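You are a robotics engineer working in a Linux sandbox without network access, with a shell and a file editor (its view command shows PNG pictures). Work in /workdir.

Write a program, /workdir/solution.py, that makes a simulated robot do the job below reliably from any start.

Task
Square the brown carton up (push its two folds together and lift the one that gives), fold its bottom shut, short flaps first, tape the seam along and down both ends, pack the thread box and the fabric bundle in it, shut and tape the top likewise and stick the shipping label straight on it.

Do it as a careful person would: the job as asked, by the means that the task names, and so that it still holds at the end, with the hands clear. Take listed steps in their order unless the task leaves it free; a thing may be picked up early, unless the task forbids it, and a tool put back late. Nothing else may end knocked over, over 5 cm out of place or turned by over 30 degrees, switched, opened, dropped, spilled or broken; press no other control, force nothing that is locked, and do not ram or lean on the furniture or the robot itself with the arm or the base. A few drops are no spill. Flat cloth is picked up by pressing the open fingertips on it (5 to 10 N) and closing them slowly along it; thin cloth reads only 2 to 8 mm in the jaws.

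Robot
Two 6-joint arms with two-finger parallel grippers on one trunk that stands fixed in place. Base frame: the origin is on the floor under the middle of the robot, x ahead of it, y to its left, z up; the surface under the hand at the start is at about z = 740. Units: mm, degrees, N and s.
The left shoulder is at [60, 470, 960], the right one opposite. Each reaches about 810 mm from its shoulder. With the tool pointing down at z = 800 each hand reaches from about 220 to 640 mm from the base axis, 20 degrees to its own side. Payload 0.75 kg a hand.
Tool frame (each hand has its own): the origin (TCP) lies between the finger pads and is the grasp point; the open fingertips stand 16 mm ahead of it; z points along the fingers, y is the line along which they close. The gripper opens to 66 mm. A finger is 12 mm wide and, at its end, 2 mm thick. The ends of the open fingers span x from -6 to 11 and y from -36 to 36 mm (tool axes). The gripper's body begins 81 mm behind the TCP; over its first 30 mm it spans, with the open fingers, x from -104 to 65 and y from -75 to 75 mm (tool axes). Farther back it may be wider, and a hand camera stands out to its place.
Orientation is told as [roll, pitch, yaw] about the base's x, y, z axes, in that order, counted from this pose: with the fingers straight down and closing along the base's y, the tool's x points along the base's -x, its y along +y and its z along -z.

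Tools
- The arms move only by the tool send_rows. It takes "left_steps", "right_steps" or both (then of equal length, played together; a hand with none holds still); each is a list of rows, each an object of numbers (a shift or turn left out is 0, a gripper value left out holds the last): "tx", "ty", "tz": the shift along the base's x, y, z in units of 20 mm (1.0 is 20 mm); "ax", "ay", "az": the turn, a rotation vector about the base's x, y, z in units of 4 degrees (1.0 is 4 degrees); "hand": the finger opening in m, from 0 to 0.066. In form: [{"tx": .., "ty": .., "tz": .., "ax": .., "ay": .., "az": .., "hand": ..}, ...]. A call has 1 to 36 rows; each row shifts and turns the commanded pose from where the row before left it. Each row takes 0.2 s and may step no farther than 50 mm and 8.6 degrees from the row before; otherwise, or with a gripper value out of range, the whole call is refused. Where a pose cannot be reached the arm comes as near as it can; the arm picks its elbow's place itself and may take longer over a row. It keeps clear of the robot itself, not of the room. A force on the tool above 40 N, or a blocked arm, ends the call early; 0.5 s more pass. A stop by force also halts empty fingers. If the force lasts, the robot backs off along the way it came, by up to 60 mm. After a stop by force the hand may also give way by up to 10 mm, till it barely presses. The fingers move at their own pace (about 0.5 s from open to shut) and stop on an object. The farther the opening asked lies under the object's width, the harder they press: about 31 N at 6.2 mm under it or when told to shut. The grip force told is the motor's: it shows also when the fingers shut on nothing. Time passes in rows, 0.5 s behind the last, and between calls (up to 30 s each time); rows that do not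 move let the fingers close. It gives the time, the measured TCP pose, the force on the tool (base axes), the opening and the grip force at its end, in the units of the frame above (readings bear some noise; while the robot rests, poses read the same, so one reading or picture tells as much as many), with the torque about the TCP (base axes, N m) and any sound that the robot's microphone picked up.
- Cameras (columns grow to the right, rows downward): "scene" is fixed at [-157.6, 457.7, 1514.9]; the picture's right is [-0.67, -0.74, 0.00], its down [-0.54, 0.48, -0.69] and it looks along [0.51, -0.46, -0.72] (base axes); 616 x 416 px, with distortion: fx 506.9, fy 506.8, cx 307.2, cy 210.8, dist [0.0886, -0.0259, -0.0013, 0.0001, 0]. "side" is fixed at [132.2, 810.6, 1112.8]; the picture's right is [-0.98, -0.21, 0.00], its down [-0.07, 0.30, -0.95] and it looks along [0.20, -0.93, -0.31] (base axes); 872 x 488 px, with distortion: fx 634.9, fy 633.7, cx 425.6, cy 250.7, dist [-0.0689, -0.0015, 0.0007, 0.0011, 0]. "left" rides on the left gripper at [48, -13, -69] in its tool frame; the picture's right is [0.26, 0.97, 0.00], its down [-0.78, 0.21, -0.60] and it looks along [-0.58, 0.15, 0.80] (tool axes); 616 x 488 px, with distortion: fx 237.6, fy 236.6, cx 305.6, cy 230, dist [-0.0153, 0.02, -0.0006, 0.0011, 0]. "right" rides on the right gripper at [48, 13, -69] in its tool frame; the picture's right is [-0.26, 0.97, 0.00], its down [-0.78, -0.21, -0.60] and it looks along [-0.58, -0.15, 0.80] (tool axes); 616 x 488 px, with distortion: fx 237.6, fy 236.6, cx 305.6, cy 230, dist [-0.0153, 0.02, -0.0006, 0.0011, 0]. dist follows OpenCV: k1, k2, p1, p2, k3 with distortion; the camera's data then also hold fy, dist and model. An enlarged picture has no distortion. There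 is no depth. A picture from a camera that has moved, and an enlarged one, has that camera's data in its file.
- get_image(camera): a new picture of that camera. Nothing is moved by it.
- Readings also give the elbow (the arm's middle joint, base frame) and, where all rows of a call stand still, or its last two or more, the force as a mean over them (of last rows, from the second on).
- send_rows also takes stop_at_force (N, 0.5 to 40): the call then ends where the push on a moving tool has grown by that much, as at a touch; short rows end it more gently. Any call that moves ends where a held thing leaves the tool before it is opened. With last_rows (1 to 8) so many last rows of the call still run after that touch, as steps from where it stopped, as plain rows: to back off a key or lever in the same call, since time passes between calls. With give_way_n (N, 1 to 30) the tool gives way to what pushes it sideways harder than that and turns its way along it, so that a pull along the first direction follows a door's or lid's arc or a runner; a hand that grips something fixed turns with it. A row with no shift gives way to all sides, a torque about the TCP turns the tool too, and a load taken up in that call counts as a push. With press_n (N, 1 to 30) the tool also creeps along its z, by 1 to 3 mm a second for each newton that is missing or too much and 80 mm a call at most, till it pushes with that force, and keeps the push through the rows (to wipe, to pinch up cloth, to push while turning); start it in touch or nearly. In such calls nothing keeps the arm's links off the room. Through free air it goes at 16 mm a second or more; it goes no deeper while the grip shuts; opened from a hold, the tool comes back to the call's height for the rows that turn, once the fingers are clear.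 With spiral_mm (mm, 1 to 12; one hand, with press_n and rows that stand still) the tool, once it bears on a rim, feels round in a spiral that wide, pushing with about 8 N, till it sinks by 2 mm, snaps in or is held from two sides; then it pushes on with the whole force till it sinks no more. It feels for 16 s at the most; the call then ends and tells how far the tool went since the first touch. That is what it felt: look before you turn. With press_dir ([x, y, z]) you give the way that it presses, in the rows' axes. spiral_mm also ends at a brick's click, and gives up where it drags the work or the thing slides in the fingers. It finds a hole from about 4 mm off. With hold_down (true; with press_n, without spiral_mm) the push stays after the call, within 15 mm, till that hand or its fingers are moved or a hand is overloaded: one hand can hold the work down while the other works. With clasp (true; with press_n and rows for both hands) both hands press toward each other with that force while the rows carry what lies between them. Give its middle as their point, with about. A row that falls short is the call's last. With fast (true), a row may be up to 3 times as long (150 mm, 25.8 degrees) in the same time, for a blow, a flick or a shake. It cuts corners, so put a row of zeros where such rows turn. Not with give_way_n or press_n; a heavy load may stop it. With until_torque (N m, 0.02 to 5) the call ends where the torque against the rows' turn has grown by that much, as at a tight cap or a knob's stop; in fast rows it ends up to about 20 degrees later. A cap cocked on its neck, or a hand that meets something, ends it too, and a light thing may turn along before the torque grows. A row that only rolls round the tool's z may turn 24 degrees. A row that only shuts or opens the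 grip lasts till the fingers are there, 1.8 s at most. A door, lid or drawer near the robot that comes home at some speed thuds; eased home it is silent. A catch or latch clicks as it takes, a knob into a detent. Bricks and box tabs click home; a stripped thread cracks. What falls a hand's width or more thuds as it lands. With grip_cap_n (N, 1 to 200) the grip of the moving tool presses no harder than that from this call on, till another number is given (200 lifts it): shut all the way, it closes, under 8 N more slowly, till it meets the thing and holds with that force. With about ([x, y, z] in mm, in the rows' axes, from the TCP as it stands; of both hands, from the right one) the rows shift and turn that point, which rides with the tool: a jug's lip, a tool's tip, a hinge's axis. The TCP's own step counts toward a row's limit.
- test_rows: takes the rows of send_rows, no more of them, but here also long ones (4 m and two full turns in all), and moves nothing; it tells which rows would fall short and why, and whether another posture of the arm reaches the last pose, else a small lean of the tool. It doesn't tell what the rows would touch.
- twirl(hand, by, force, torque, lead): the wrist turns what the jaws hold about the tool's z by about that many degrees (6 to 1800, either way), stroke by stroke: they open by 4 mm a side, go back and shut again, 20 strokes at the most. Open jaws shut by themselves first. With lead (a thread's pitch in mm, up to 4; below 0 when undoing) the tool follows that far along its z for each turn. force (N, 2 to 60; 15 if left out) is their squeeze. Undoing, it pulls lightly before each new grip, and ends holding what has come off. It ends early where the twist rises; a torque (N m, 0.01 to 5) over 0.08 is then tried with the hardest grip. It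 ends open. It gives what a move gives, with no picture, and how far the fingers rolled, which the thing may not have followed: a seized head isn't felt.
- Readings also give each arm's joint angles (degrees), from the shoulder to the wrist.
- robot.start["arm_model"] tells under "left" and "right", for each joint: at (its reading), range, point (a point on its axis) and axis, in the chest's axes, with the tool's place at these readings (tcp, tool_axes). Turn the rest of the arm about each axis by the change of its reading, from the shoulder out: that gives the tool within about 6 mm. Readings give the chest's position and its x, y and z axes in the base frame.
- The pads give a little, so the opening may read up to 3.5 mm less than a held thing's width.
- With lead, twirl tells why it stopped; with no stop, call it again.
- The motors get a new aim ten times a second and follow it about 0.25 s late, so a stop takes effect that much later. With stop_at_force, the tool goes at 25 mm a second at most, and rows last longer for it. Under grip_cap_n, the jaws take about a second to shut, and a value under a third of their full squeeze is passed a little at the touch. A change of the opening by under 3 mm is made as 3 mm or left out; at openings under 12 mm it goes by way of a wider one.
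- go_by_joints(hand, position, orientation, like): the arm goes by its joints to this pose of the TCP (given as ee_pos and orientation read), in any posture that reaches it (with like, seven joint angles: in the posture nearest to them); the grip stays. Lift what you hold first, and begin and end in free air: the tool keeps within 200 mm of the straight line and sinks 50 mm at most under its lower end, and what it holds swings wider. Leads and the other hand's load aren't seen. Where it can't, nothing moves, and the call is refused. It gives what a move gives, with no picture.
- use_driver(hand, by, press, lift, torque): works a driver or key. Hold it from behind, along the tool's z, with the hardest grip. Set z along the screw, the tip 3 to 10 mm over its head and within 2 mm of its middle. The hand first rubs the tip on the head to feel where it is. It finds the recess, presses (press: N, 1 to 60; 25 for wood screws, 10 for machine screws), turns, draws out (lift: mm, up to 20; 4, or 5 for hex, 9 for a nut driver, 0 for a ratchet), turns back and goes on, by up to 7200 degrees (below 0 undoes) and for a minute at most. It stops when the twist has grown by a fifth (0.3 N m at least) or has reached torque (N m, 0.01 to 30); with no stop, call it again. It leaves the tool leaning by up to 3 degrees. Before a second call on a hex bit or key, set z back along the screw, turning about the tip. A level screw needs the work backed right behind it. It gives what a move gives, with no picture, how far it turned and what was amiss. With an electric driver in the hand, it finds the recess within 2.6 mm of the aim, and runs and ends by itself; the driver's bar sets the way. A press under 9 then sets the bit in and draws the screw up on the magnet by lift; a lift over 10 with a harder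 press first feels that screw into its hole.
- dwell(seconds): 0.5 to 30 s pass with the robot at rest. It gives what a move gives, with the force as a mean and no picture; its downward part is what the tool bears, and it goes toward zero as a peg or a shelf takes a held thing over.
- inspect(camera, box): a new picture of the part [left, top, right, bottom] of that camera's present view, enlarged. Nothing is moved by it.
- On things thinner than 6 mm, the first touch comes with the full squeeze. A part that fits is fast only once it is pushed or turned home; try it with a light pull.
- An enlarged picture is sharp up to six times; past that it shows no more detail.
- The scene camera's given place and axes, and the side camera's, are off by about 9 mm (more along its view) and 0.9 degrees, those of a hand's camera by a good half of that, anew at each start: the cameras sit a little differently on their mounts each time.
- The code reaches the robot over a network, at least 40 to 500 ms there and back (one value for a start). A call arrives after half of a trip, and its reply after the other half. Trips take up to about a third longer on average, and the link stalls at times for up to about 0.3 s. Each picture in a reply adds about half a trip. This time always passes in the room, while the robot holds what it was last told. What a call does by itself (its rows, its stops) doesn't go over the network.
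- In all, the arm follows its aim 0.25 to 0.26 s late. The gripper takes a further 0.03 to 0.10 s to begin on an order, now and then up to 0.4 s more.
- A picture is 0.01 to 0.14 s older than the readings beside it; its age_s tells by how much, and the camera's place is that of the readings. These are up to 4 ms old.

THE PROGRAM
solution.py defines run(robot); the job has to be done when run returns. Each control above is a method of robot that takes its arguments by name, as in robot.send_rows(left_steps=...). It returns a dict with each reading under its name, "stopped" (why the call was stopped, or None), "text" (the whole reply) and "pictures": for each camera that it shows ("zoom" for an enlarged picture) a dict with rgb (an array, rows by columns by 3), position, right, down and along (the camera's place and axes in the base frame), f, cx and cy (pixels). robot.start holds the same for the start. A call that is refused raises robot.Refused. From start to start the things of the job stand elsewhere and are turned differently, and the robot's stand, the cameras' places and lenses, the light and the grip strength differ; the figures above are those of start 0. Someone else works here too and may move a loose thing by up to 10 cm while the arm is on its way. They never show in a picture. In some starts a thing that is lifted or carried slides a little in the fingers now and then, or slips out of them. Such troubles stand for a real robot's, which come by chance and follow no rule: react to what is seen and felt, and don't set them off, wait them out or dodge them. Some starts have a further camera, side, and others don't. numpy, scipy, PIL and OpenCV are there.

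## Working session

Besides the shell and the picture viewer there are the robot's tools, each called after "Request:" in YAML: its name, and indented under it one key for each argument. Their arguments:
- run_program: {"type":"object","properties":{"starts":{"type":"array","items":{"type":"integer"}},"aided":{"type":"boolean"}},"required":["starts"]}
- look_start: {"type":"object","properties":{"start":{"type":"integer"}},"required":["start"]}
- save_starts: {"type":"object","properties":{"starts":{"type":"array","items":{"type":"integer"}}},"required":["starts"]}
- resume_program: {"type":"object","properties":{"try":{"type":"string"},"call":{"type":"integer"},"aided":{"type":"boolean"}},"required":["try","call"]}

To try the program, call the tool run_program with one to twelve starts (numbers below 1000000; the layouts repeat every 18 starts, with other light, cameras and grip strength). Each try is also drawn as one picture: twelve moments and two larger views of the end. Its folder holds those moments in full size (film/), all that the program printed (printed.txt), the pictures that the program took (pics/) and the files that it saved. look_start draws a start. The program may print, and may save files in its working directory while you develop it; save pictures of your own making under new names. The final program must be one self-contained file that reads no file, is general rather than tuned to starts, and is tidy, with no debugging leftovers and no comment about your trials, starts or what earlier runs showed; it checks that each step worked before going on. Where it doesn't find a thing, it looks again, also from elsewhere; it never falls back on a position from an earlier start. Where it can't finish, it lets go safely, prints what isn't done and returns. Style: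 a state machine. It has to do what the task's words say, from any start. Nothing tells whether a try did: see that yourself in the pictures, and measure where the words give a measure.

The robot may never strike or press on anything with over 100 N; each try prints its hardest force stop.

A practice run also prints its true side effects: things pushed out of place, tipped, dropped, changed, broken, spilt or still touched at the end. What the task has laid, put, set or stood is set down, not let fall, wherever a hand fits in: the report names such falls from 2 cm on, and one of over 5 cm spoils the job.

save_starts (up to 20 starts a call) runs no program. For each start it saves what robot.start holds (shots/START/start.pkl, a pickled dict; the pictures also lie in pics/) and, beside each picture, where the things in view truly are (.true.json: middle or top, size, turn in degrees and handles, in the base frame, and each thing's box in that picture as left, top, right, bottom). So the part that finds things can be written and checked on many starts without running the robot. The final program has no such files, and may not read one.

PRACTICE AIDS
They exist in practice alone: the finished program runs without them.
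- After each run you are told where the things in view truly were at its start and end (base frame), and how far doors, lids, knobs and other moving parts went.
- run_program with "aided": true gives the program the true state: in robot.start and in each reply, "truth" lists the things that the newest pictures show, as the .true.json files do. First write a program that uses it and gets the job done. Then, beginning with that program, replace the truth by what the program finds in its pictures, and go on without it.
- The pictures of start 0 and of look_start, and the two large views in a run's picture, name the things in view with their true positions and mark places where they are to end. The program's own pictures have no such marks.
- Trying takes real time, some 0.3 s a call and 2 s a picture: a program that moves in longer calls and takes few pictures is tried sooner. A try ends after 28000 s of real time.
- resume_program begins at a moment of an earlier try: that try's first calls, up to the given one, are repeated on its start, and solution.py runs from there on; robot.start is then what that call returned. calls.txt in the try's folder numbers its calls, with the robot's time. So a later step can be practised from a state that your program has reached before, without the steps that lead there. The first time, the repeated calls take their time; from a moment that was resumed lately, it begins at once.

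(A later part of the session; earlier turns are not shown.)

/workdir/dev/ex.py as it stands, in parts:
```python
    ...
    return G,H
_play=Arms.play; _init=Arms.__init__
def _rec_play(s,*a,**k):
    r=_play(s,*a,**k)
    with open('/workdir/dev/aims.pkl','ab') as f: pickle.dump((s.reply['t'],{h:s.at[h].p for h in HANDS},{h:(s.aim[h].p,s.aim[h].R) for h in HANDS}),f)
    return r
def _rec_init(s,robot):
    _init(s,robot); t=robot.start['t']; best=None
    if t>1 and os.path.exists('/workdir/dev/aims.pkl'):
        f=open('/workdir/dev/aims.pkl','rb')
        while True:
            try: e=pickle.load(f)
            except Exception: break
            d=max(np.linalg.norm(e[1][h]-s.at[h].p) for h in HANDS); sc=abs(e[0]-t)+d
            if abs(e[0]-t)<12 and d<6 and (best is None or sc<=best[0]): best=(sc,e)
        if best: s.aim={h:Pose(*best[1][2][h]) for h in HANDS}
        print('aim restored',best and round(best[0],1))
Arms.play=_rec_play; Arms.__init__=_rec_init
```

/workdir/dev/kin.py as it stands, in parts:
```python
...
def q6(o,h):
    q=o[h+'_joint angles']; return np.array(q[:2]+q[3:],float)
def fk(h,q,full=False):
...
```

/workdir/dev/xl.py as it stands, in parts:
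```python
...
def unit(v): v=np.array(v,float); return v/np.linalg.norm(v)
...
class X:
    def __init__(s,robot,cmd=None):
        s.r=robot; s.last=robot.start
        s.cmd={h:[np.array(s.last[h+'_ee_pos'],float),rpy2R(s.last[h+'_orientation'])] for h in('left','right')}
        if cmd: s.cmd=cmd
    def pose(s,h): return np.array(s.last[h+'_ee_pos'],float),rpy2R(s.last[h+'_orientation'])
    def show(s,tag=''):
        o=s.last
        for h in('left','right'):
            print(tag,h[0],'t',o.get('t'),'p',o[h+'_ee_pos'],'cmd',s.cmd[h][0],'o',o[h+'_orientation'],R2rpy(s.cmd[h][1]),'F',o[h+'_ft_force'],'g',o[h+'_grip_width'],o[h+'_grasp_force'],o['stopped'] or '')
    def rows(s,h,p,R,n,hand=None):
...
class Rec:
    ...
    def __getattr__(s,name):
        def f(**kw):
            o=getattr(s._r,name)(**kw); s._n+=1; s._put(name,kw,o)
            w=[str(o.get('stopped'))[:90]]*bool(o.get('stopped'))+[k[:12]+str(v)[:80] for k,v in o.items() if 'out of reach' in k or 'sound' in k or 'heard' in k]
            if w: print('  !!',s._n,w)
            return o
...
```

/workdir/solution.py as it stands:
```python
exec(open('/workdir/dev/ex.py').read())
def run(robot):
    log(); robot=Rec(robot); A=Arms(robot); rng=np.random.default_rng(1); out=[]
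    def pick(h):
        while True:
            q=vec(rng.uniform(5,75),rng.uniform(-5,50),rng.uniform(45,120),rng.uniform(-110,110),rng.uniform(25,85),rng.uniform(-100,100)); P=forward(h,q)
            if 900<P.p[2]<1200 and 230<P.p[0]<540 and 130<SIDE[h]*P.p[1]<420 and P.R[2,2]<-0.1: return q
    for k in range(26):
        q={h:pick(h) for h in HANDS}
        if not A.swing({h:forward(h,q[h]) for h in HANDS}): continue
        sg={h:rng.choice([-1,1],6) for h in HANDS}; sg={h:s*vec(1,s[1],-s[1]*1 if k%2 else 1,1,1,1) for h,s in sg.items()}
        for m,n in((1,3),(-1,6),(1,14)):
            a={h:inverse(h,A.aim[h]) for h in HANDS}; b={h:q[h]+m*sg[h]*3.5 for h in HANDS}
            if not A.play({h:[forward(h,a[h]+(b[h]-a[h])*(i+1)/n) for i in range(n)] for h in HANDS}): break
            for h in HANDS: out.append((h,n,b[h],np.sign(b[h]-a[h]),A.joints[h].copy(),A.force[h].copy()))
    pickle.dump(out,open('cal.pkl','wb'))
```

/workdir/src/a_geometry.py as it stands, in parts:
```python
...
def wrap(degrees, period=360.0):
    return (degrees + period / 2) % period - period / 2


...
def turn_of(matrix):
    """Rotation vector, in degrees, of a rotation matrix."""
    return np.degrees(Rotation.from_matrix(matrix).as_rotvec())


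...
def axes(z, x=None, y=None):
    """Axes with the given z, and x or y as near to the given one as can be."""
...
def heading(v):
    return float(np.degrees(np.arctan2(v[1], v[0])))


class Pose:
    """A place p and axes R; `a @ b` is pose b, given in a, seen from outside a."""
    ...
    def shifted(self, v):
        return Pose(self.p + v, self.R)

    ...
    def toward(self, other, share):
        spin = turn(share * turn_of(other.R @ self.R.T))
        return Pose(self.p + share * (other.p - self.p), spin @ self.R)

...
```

```bash
cd /workdir
python3 - <<'E'
import sys; sys.path.insert(0,'dev')
from xl import *
c=load('runs/040_start0'); print([l for l in c[13][2]['text'].split('\n') if not l.startswith(('left_','right_','chest','truth','t:'))][:5])
print([l[:300] for l in c[20][2]['text'].split('\n') if 'heard' in l], c[20][2]['heard'])
E
cat > src/b_arms.py <<'E'
# ---------------------------------------------------------------- arms

TIP = 16.0        # fingertips ahead of the TCP
WIDE = 66.0       # widest opening
FOREARM, WRIST = 300.0, 199.7
UPPER_ARM = vec(60, 0, 300)
LINK_TO_TOOL = np.array([[0, 0, 1.0], [0, 1, 0], [-1, 0, 0]])
JOINT_RANGE = np.array([[-175, 175], [-104, 70], [2, 178], [-175, 175], [-105, 126], [-175, 175.0]])


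class Trouble(Exception):
    """A step did not come out as it should."""


def shoulder(hand):
    return vec(60, 470 * SIDE[hand], 960)


def links(hand, q):
    """Axes of the upper arm, the forearm and the hand at the joint angles q."""
    s = -SIDE[hand]
    upper = rz(s * q[0]) @ ry(q[1])
    fore = upper @ ry(q[2] - 90)
    return upper, fore, fore @ rx(s * q[3]) @ ry(q[4]) @ rx(s * q[5])


def forward(hand, q):
    """Tool pose at the joint angles q."""
    upper, fore, link = links(hand, q)
    p = shoulder(hand) + upper @ UPPER_ARM + fore[:, 0] * FOREARM + link[:, 0] * WRIST
    return Pose(p, link @ LINK_TO_TOOL)


def inverse(hand, pose):
    """Joint angles for a tool pose (elbow up, wrist bent forward), or None out of reach."""
    s = -SIDE[hand]
    link = pose.R @ LINK_TO_TOOL.T
    wrist = pose.p - WRIST * link[:, 0] - shoulder(hand)
    out, span, upper = np.hypot(*wrist[:2]), np.linalg.norm(wrist), np.linalg.norm(UPPER_ARM)
    bend = (upper ** 2 + span ** 2 - FOREARM ** 2) / (2 * upper * span)
    if abs(bend) > 1:
        return None
    rise = np.degrees(np.arctan2(wrist[2], out) + np.arccos(bend))
    lean = 90 - rise - np.degrees(np.arctan2(UPPER_ARM[0], UPPER_ARM[2]))
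    pitch = -heading((out - upper * cos(rise), wrist[2] - upper * sin(rise)))
    m = (rz(heading(wrist)) @ ry(pitch)).T @ link
    return vec(s * heading(wrist), lean, pitch - lean + 90, s * heading((-m[2, 0], m[1, 0])),
               np.degrees(np.arccos(np.clip(m[0, 0], -1, 1))), s * heading((m[0, 2], m[0, 1])))


def ease(hand, pose):
    """Degrees to spare at the tightest joint, a stretched arm and a straight wrist included."""
    q = inverse(hand, pose)
    if q is None:
        return -90.0
    return float(min((q - JOINT_RANGE[:, 0]).min(), (JOINT_RANGE[:, 1] - q).min(), q[4] - 8, q[2] - 18))


def slack(hand, q, trend):
    """By how much the soft joints must be told beyond q: their sag, and their friction along the trend."""
    upper, fore, link = links(hand, np.r_[0, q[1:]])
    load = (upper @ UPPER_ARM)[0] / 300 + 0.55 * fore[0, 0] + 0.15 * link[0, 0]
    sag = vec(0, -1.32 * load, -0.3 * fore[0, 0], 0, 0, 0)
    return sag + 0.9 * trend * vec(0.17, 0.42 + 0.67 * abs(load), 0.42, 0.24, 0.28, 0.17)


def tool(point, R, at=(0, 0, TIP)):
    """The tool pose with axes R that has its own point `at` (the fingertips' middle) at `point`."""
    return Pose(np.asarray(point, float) - R @ np.asarray(at, float), R)


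def leaning(toward, angle, camera):
    """Tool axes, fingers down, with the wrist leaning toward one side and the camera on another."""
    return axes(-unit(toward) * sin(angle) - EZ * cos(angle), x=camera)


class Drive:
    """Turns the poses wanted of one hand into the poses that it has to be told."""

    def __init__(self, hand, pose):
        self.hand = hand
        self.restart(pose)

    def restart(self, pose):
        self.told, self.bias, self.give = pose, Pose(), Pose()
        self.q, self.trend = inverse(self.hand, pose), np.zeros(6)

    def follow(self, pose):
        q = inverse(self.hand, pose)
        if q is not None:
            change = wrap(q - (q if self.q is None else self.q))
            moved = np.abs(change) > 0.2
            self.trend = np.where(moved, np.sign(change), self.trend)
            self.q = q - np.where(moved, 0, change)
            self.give = pose.inv() @ forward(self.hand, q + slack(self.hand, q, self.trend))
        led = pose @ self.give
        return Pose(led.p + self.bias.p, led.R @ self.bias.R)

    def learn(self, pose):
        """The hand, free of touch, has come to this pose for what it was told."""
        self.q, self.bias = None, Pose()
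        plain = self.follow(pose)
        self.bias = Pose(self.told.p - plain.p, plain.R.T @ self.told.R)


class Arms:
    """Moves both arms; keeps the newest readings (at) and the poses last wanted (aim)."""

    def __init__(self, robot):
        self.robot = robot
        self.at, self.force, self.opening, self.joints = {}, {}, {}, {}
        self.sounds = []
        self.read(robot.start)
        self.aim = dict(self.at)
        self.drives = {h: Drive(h, self.at[h]) for h in HANDS}
        for h, drive in self.drives.items():
            drive.told = drive.follow(self.at[h])

    def read(self, reply):
        self.reply = reply
        self.sounds += str(reply.get("heard") or "").replace(",", " ").split()
        for hand in HANDS:
            angles = Rotation.from_euler("xyz", reply[hand + "_orientation"], degrees=True)
            self.at[hand] = Pose(reply[hand + "_ee_pos"], angles.as_matrix() @ DOWN)
            self.force[hand] = vec(*reply[hand + "_ft_force"])
            self.opening[hand] = reply[hand + "_grip_width"]
            self.joints[hand] = np.delete(reply[hand + "_joint angles"], 2)

    def tip(self, hand):
        return self.at[hand]((0, 0, TIP))

    def lead(self, hand):
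        """How far the wanted place lies from the one that is read."""
        return self.aim[hand].p - self.at[hand].p

    def play(self, paths, grips=None, **options):
        """Runs a row or more for each pose of the paths. Returns whether all rows ran."""
        grips = grips or {}
        rows = {h: [] for h in paths}
        for poses in zip(*paths.values()):
            legs = {h: (self.drives[h].told, self.drives[h].follow(p)) for h, p in zip(paths, poses)}
            parts = 1 + int(max(max(d / 49, a / 8.4) for d, a in (a.gap(b) for a, b in legs.values())))
            for h, (before, after) in legs.items():
                step = np.r_[(after.p - before.p) / 20, turn_of(after.R @ before.R.T) / 4] / parts
                row = dict(zip(("tx", "ty", "tz", "ax", "ay", "az"), step.tolist()))
                if h in grips:
                    row["hand"] = float(np.clip(grips[h], 0, WIDE)) / 1000
                rows[h] += [row] * parts
                self.drives[h].told = after
        self.aim.update({h: path[-1] for h, path in paths.items()})
        for first in range(0, len(next(iter(rows.values()))), 36):
            self.read(self.robot.send_rows(**{h + "_steps": r[first:first + 36] for h, r in rows.items()}, **options))
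            if self.reply["stopped"] or any("out of reach" in key for key in self.reply):
                self.aim = dict(self.at)
                for h in HANDS:
                    self.drives[h].restart(self.at[h])
                return False
        return True

    def move(self, goals, step=25.0, spin=6.0, rows=1, grips=None, **options):
        """Takes the hands together, on straight lines, through their poses (one or a list each)."""
        goals = {h: g if isinstance(g, list) else [g] for h, g in goals.items()}
        paths = {h: [self.aim[h]] for h in goals}
        for leg in zip(*goals.values()):
            gaps = [paths[h][-1].gap(g) for h, g in zip(goals, leg)]
            count = int(np.ceil(max([rows] + [max(d / step, a / spin) for d, a in gaps])))
            for h, goal in zip(goals, leg):
                start = paths[h][-1]
                paths[h] += [start.toward(goal, (i + 1) / count) for i in range(count)]
        return self.play({h: p[1:] for h, p in paths.items()}, grips, **options)

    def shift(self, shifts, **options):
        return self.move({h: self.aim[h].shifted(v) for h, v in shifts.items()}, **options)

    def grip(self, grips, rows=4, **options):
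        return self.move({h: self.aim[h] for h in grips}, rows=rows, grips=grips, **options)

    def swing(self, goals, grips=None):
        """Takes the hands through free air with their joints turning evenly."""
        ends = {h: (inverse(h, self.aim[h]), inverse(h, g)) for h, g in goals.items()}
        if any(a is None or b is None for a, b in ends.values()):
            return self.move(goals, grips=grips)
        count = 1
        for h, (a, b) in ends.items():
            probe = [forward(h, a + (b - a) * i / 12) for i in range(13)]
            gaps = np.array([p.gap(q) for p, q in zip(probe, probe[1:])]).max(0) * 12
            count = max(count, int(np.ceil(max(gaps[0] / 38, gaps[1] / 7.5))))
        return self.play({h: [forward(h, a + (b - a) * (i + 1) / count) for i in range(count)]
                          for h, (a, b) in ends.items()}, grips)

    def settle(self, hands, within=3.0):
        """In free air: learns what is left of the joints' give and corrects for it."""
        goals = {h: self.aim[h] for h in hands}
        for _ in range(2):
            off = {h: g for h, g in goals.items() if max(g.gap(self.at[h]) * vec(1, 2.5)) > within}
            for h in off:
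                self.drives[h].learn(self.at[h])
                self.aim[h] = self.at[h]
            if not off or not self.move(off, rows=2, step=12):
                return
E
python3 - <<'E'
import re
s=open('/workdir/dev/ex.py').read()
s=s[:s.index('_play=Arms.play')]+'''_play=Arms.play; _init=Arms.__init__
def _rec_play(s,*a,**k):
    r=_play(s,*a,**k); tp=lambda p:(p.p,p.R)
    with open('/workdir/dev/aims2.pkl','ab') as f: f.write(pickle.dumps((s.reply['t'],{h:s.at[h].p for h in HANDS},{h:(tp(s.aim[h]),tp(d.told),tp(d.bias),tp(d.give),d.q,d.trend) for h,d in s.drives.items()})))
    return r
def _rec_init(s,robot):
    _init(s,robot); t=robot.start['t']; best=None
    if t>1 and os.path.exists('/workdir/dev/aims2.pkl'):
        f=open('/workdir/dev/aims2.pkl','rb')
        while True:
            try: e=pickle.load(f)
            except Exception: break
            d=max(np.linalg.norm(e[1][h]-s.at[h].p) for h in HANDS); sc=abs(e[0]-t)+d
            if abs(e[0]-t)<12 and d<6 and (best is None or sc<=best[0]): best=(sc,e)
        if best:
            for h,d in s.drives.items():
                v=best[1][2][h]; s.aim[h],d.told,d.bias,d.give=[Pose(*x) for x in v[:4]]; d.q,d.trend=v[4:]
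        print('aim restored',best and round(best[0],1))
Arms.play=_rec_play; Arms.__init__=_rec_init
'''
open('/workdir/dev/ex.py','w').write(s)
E
grep -n "send_rows" runs/028_start0/calls.txt | sed -n '48,64p'; cat runs/028_start0/log.txt | head -16; cat runs/026_start0/log.txt | head; sed -n '2,30p' runs/025_start0/solution.py | cut -c1-250; sed -n '2,30p' runs/023_start0/solution.py | cut -c1-250
```

```text
['left hand out of reach, approached as far as the arm can: row 14 (row 14: joint 6 at its end (1 is at the shoulder); short by 4.0 mm and 3.0 degrees)', "left joints allow a turn about the tool's z of: [0.0, -350.0]", 'stops so far: 2, the hardest at 49 N']
['heard: rip, rip, rip, rip'] rip, rip, rip, rip
76:76 102.0 s send_rows
81:81 104.6 s send_rows
84:84 109.0 s send_rows
89:89 111.9 s send_rows
92:92 116.8 s send_rows
97:97 120.7 s send_rows
   T start c 346 -10 818 x -2 100 0 z 100 2 0 kw=93 lw=87 rw=87
[31.501371329465684, 28.884053025871424]
before#6 | l tip 211 101 875 lead -4 -3 -6 F 2 7 2 g50 | r tip 210 -119 875 lead 2 6 -10 F 1 -9 1 g50  
pinched#11 | l tip 258 105 848 lead -2 0 -8 F 2 0 1 g2 | r tip 258 -126 850 lead 2 4 -4 F 2 5 -1 g2  
   T  c 349 -10 820 x 0 100 0 z 100 0 0 kw=91 lbf=-13 lw=89 rbf=-11 rw=89
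ease [[32, 45, 41, 40, 42, 46, 52, 58, 50, 43, 36, 28, 21, 24], [32, 42, 38, 38, 41, 46, 52, 57, 50, 42, 35, 28, 22, 24]]
carried#13 | l tip 284 102 961 lead 1 2 3 F -2 -1 -5 g2 | r tip 288 -127 967 lead 4 2 0 F -1 0 -6 g2  
   T  c 340 -15 883 x 0 100 -4 z 78 -3 -63 kw=93 lbf=-11 lw=87 rbf=-12 rw=87
carried#16 | l tip 362 100 975 lead 0 0 -4 F -15 11 -4 g2 | r tip 364 -129 973 lead 3 1 -8 F -15 -10 -7 g2  
   T  c 332 -16 882 x -1 100 -2 z -1 -2 -100 kw=92 lbf=-11 lw=88 rbf=-11 rw=88
carried#19 | l tip 363 100 965 lead -2 0 -8 F 2 -1 4 g2 | r tip 366 -128 965 lead 1 1 -13 F 4 4 5 g2  
   T  c 334 -16 872 x -1 100 -3 z -1 -3 -100 kw=92 lbf=-10 lw=88 rbf=-11 rw=88
   T stood c 338 -16 866 x -3 100 0 z 0 0 -100 kw=92 lw=88 rw=88
fold 90#29 | l tip 343 38 926 lead -5 -2 -13 F 2 0 9 g30 | r tip 339 -71 930 lead -1 2 -17 F 2 1 8 g30  
   T  c 339 -16 866 x -4 100 0 z 0 0 -100 kw=92 lbf=77 lw=88 rbf=74 rw=88
   T rest c 338 -16 866 x -3 100 0 z 0 0 -100 kw=93 lbf=40 lw=87 rbf=38 rw=87
   T start c 346 -12 818 x -3 100 0 z 100 3 0 kw=98 lw=82 rw=82
143#6 | r tip 349 7 841 lead 1 5 -21 F -10 -16 14 g66  
   T  c 346 52 796 x -2 100 -1 z 100 2 0 kw=45 lw=135
   T rest c 346 -10 818 x -2 100 0 z 100 2 0 kw=93 lw=87 rw=87
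beside#15 | l tip 350 141 812 lead -1 -3 -9 F -4 5 5 g66 | r tip 351 -159 814 lead 5 4 -11 F -7 -4 6 g66  
clasped#16 | l tip 354 105 808 lead -5 -12 -5 F -4 12 5 g66 | r tip 356 -123 809 lead 0 13 -6 F -5 -13 6 g66  
ease [[0, 13, 13, 12, 17, 24, 32, 40, 46, 42, 38, 33, 28, 27], [8, 20, 18, 17, 20, 26, 33, 40, 45, 42, 38, 33, 28, 26]]
carried#17 | l tip 369 101 891 lead 0 -3 -7 F -10 8 1 g66 | r tip 370 -109 888 lead 4 4 -9 F -11 -7 1 g66  
   T  c 344 16 836 x 0 98 -18 z 100 0 0 kw=115 lw=65 rw=65
carried#19 | l tip 395 91 900 lead 0 12 -38 F -11 0 23 g64 | r tip 390 -105 862 lead 5 4 -8 F -10 -6 4 g66  
def lean(h,t,x): return axes((0,-SIDE[h]*sin(t),-cos(t)),x=x)
def run(robot):
    log(); robot=Rec(robot); A=Arms(robot)
    T=truth(A); X=345.; yB=T['brown carton']['centre'][1]-105; t0=wall(T)
    A.aim['left']=A.aim['left'].shifted((0,-6,-5))
    A.move({'left':A.aim['left'].turned((-18,0,0),A.aim['left']((6,0,TIP)))},spin=3); show(A,'left 36')
    tau=20; Rt=lean('right',tau,-EX); UP=(2.5,33,TIP)
    def vee(t):
        corner=vec(X,yB-150*cos(t)-3.5*sin(t),743.5+150*sin(t)+3.5)
        b=66/cos(tau) if t<90-tau else 66*cos(tau)+66*sin(tau)*cos(t)/sin(t)
        return tool(corner+(0,b,0),Rt,UP)
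    p=vee(t0); A.swing({'right':p.shifted((0,-22,50))},grips={'right':66}); A.move({'right':p.shifted((0,-20,6))},step=15); show(A,'under')
    A.move({'right':[vee(t).shifted((0,0,4)) for t in np.linspace(t0,60,6)]},step=14); show(A,'60'); T=truth(A)
    if wall(T)<45: zoom(robot,'scene',(X,-40,830),400); return
    A.move({'right':[vee(t).shifted((0,0,-b)) for t,b in[(70,3),(78,10),(85,18)]]},step=8); show(A,'85'); truth(A)
    A.shift({'left':(0,30,25)},step=10); A.shift({'left':(0,70,130)}); T=truth(A,'left gone')
    if wall(T)<60: return
    for ts in[[(95,18),(105,15),(110,12)],[(118,9),(125,6)],[(132,3),(140,0)]]:
        A.move({'right':[vee(t).shifted((0,0,-b)) for t,b in ts]},step=8); show(A,f'to {ts[-1]}',['right']); truth(A)
    zoom(robot,'scene',(X,-40,830),400)
    A.move({'right':[vee(t).shifted((0,-6,12)) for t in (130,120,110,100,90,80)]},step=12); truth(A)
    A.shift({'right':(0,-40,50)},step=20); T=truth(A,'rest')
    A.grip({'right':56},rows=20); truth(A,'later')
def lean(h,t,x): return axes((0,-SIDE[h]*sin(t),-cos(t)),x=x)
def down(A,g,grips):
    A.swing({h:p.shifted((0,0,50)) for h,p in g.items()},grips=grips)
    g={h:p.shifted((0,0,-45)) for h,p in g.items()}; A.move(g,step=14); A.settle(g)
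    A.shift({h:(0,0,-17+g[h].p[2]-A.at[h].p[2]) for h in g},step=5)
def run(robot):
    log(); robot=Rec(robot); A=Arms(robot)
    T=truth(A); LOW=(2.5,-33,TIP)
    c=T['brown carton']['centre']; X=c[0]; yL=c[1]+107; yR=c[1]-257
    down(A,{'left':tool((X,yL+18,800),lean('left',18,-EY)),'right':tool((X,yR-18,800),lean('right',3,EY))},{'left':56,'right':56})
    A.shift({'left':(0,-26,4),'right':(0,12,5)},step=5); show(A,'in')
    A.shift({'right':(0,0,0)},rows=6,press_n=14,press_dir=[0,1,0],hold_down=True)
    for f,dz in[(14,30),(18,0),(18,12)]: A.shift({'right':(0,0,dz)},rows=7,press_n=f,press_dir=[0,1,0],hold_down=True)
    show(A,'snap'); T=truth(A); A.aim['right']=A.aim['right'].shifted((0,22,0))
    yB=T['brown carton']['centre'][1]-105
    def R(t): return vec(X,yB-150*cos(t),743.5+150*sin(t))
    t0=wall(T)
    if t0<6: return
    off=vec(0,-6,6)
    A.move({'right':[Pose(R(t)+off+(0,0,8),A.aim['right'].R) for t in np.arange(t0+15,71,5)]},step=14); show(A,'70'); T=truth(A)
    A.move({'right':[Pose(R(t)+off+(0,-12,0),A.aim['right'].R) for t in np.arange(60,14,-5)]},step=20); A.shift({'right':(0,-10,60)}); show(A); T=truth(A,'rest')
    A.aim['right'].p[:2]=A.at['right'].p[:2]
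    for tmax in(110,125,140):
        c=T['brown carton']['centre']; X=c[0]; yL=c[1]+107; yB=c[1]-105; t0=wall(T)
        if t0>85 or t0<12: break
        if tmax>110:
            down(A,{'left':tool((X,yL+14,800),lean('left',20,-EY))},{'left':56}); A.shift({'left':(0,-14,4)},step=5)
        def vee(t,tau,s):
            Rt=lean('right',tau,-EX); corner=R(t)+3.5*vec(0,-sin(t),-cos(t))
```

```bash
cd /workdir; ls; ls runs | tail -20; cat src/a_geometry.py
```

```text
dev
pics
runs
shots
solution.py
src
start0
tl.py
023_start0
024_start0
025_start0
026_start0
027_start0
028_start0
029_start0
030_start0
031_start0
032_start0
033_start0
034_start0
035_start0
036_start0
037_start0
038_start0
039_start0
040_start0
041_start0
041_start18
import cv2
import numpy as np
from scipy.spatial.transform import Rotation

# ---------------------------------------------------------------- geometry

EX, EY, EZ = np.eye(3)
DOWN = np.diag([-1.0, 1.0, -1.0])  # tool axes with the fingers straight down
TABLE = 740.0
HANDS = ("left", "right")
SIDE = {"left": 1.0, "right": -1.0}


def vec(*v):
    return np.array(v, float)


def unit(v):
    return np.asarray(v, float) / np.linalg.norm(v)


def sin(degrees):
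    return np.sin(np.radians(degrees))


def cos(degrees):
    return np.cos(np.radians(degrees))


def wrap(degrees, period=360.0):
    return (degrees + period / 2) % period - period / 2


def turn(v):
    """Rotation matrix of a rotation vector in degrees."""
    angle = np.linalg.norm(v)
    if angle < 1e-12:
        return np.eye(3)
    x, y, z = np.asarray(v, float) / angle
    k = np.array([[0, -z, y], [z, 0, -x], [-y, x, 0]])
    return np.eye(3) + sin(angle) * k + (1 - cos(angle)) * k @ k


def turn_of(matrix):
    """Rotation vector, in degrees, of a rotation matrix."""
    return np.degrees(Rotation.from_matrix(matrix).as_rotvec())


def rx(a):
    return turn((a, 0, 0))


def ry(a):
    return turn((0, a, 0))


def rz(a):
    return turn((0, 0, a))


def axes(z, x=None, y=None):
    """Axes with the given z, and x or y as near to the given one as can be."""
    z = unit(z)
    if x is None:
        x = np.cross(y, z)
    x = unit(x - z * (z @ x))
    return np.column_stack([x, np.cross(z, x), z])


def heading(v):
    return float(np.degrees(np.arctan2(v[1], v[0])))


class Pose:
    """A place p and axes R; `a @ b` is pose b, given in a, seen from outside a."""

    def __init__(self, p=(0, 0, 0), R=None):
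        self.p = np.array(p, float)
        self.R = np.eye(3) if R is None else np.array(R, float)

    def __matmul__(self, other):
        return Pose(self.p + self.R @ other.p, self.R @ other.R)

    def __call__(self, points):
        return self.p + np.asarray(points, float) @ self.R.T

    def inv(self):
        return Pose(-self.R.T @ self.p, self.R.T)

    def shifted(self, v):
        return Pose(self.p + v, self.R)

    def turned(self, v, about=None):
        about = self.p if about is None else about
        return Pose(about + turn(v) @ (self.p - about), turn(v) @ self.R)

    def toward(self, other, share):
        spin = turn(share * turn_of(other.R @ self.R.T))
        return Pose(self.p + share * (other.p - self.p), spin @ self.R)

    def gap(self, other):
        """Distance and angle to another pose."""
        return np.linalg.norm(other.p - self.p), np.linalg.norm(turn_of(other.R @ self.R.T))

    @property
    def yaw(self):
        return heading(self.R[:, 0])


def flat_pose(x, y, yaw, z=TABLE):
    return Pose((x, y, z), rz(yaw))


def block(low, high):
    """The eight corners of a box."""
    return np.array([(x, y, z) for x in (low[0], high[0]) for y in (low[1], high[1])
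                     for z in (low[2], high[2])], float)


def drum(x, y, radius, bottom, top, sides=20):
    """Corners of a prism that stands for an upright cylinder."""
    a = np.arange(sides) * 360.0 / sides
    return np.array([(x + radius * cos(b), y + radius * sin(b), z) for b in a for z in (bottom, top)])
```

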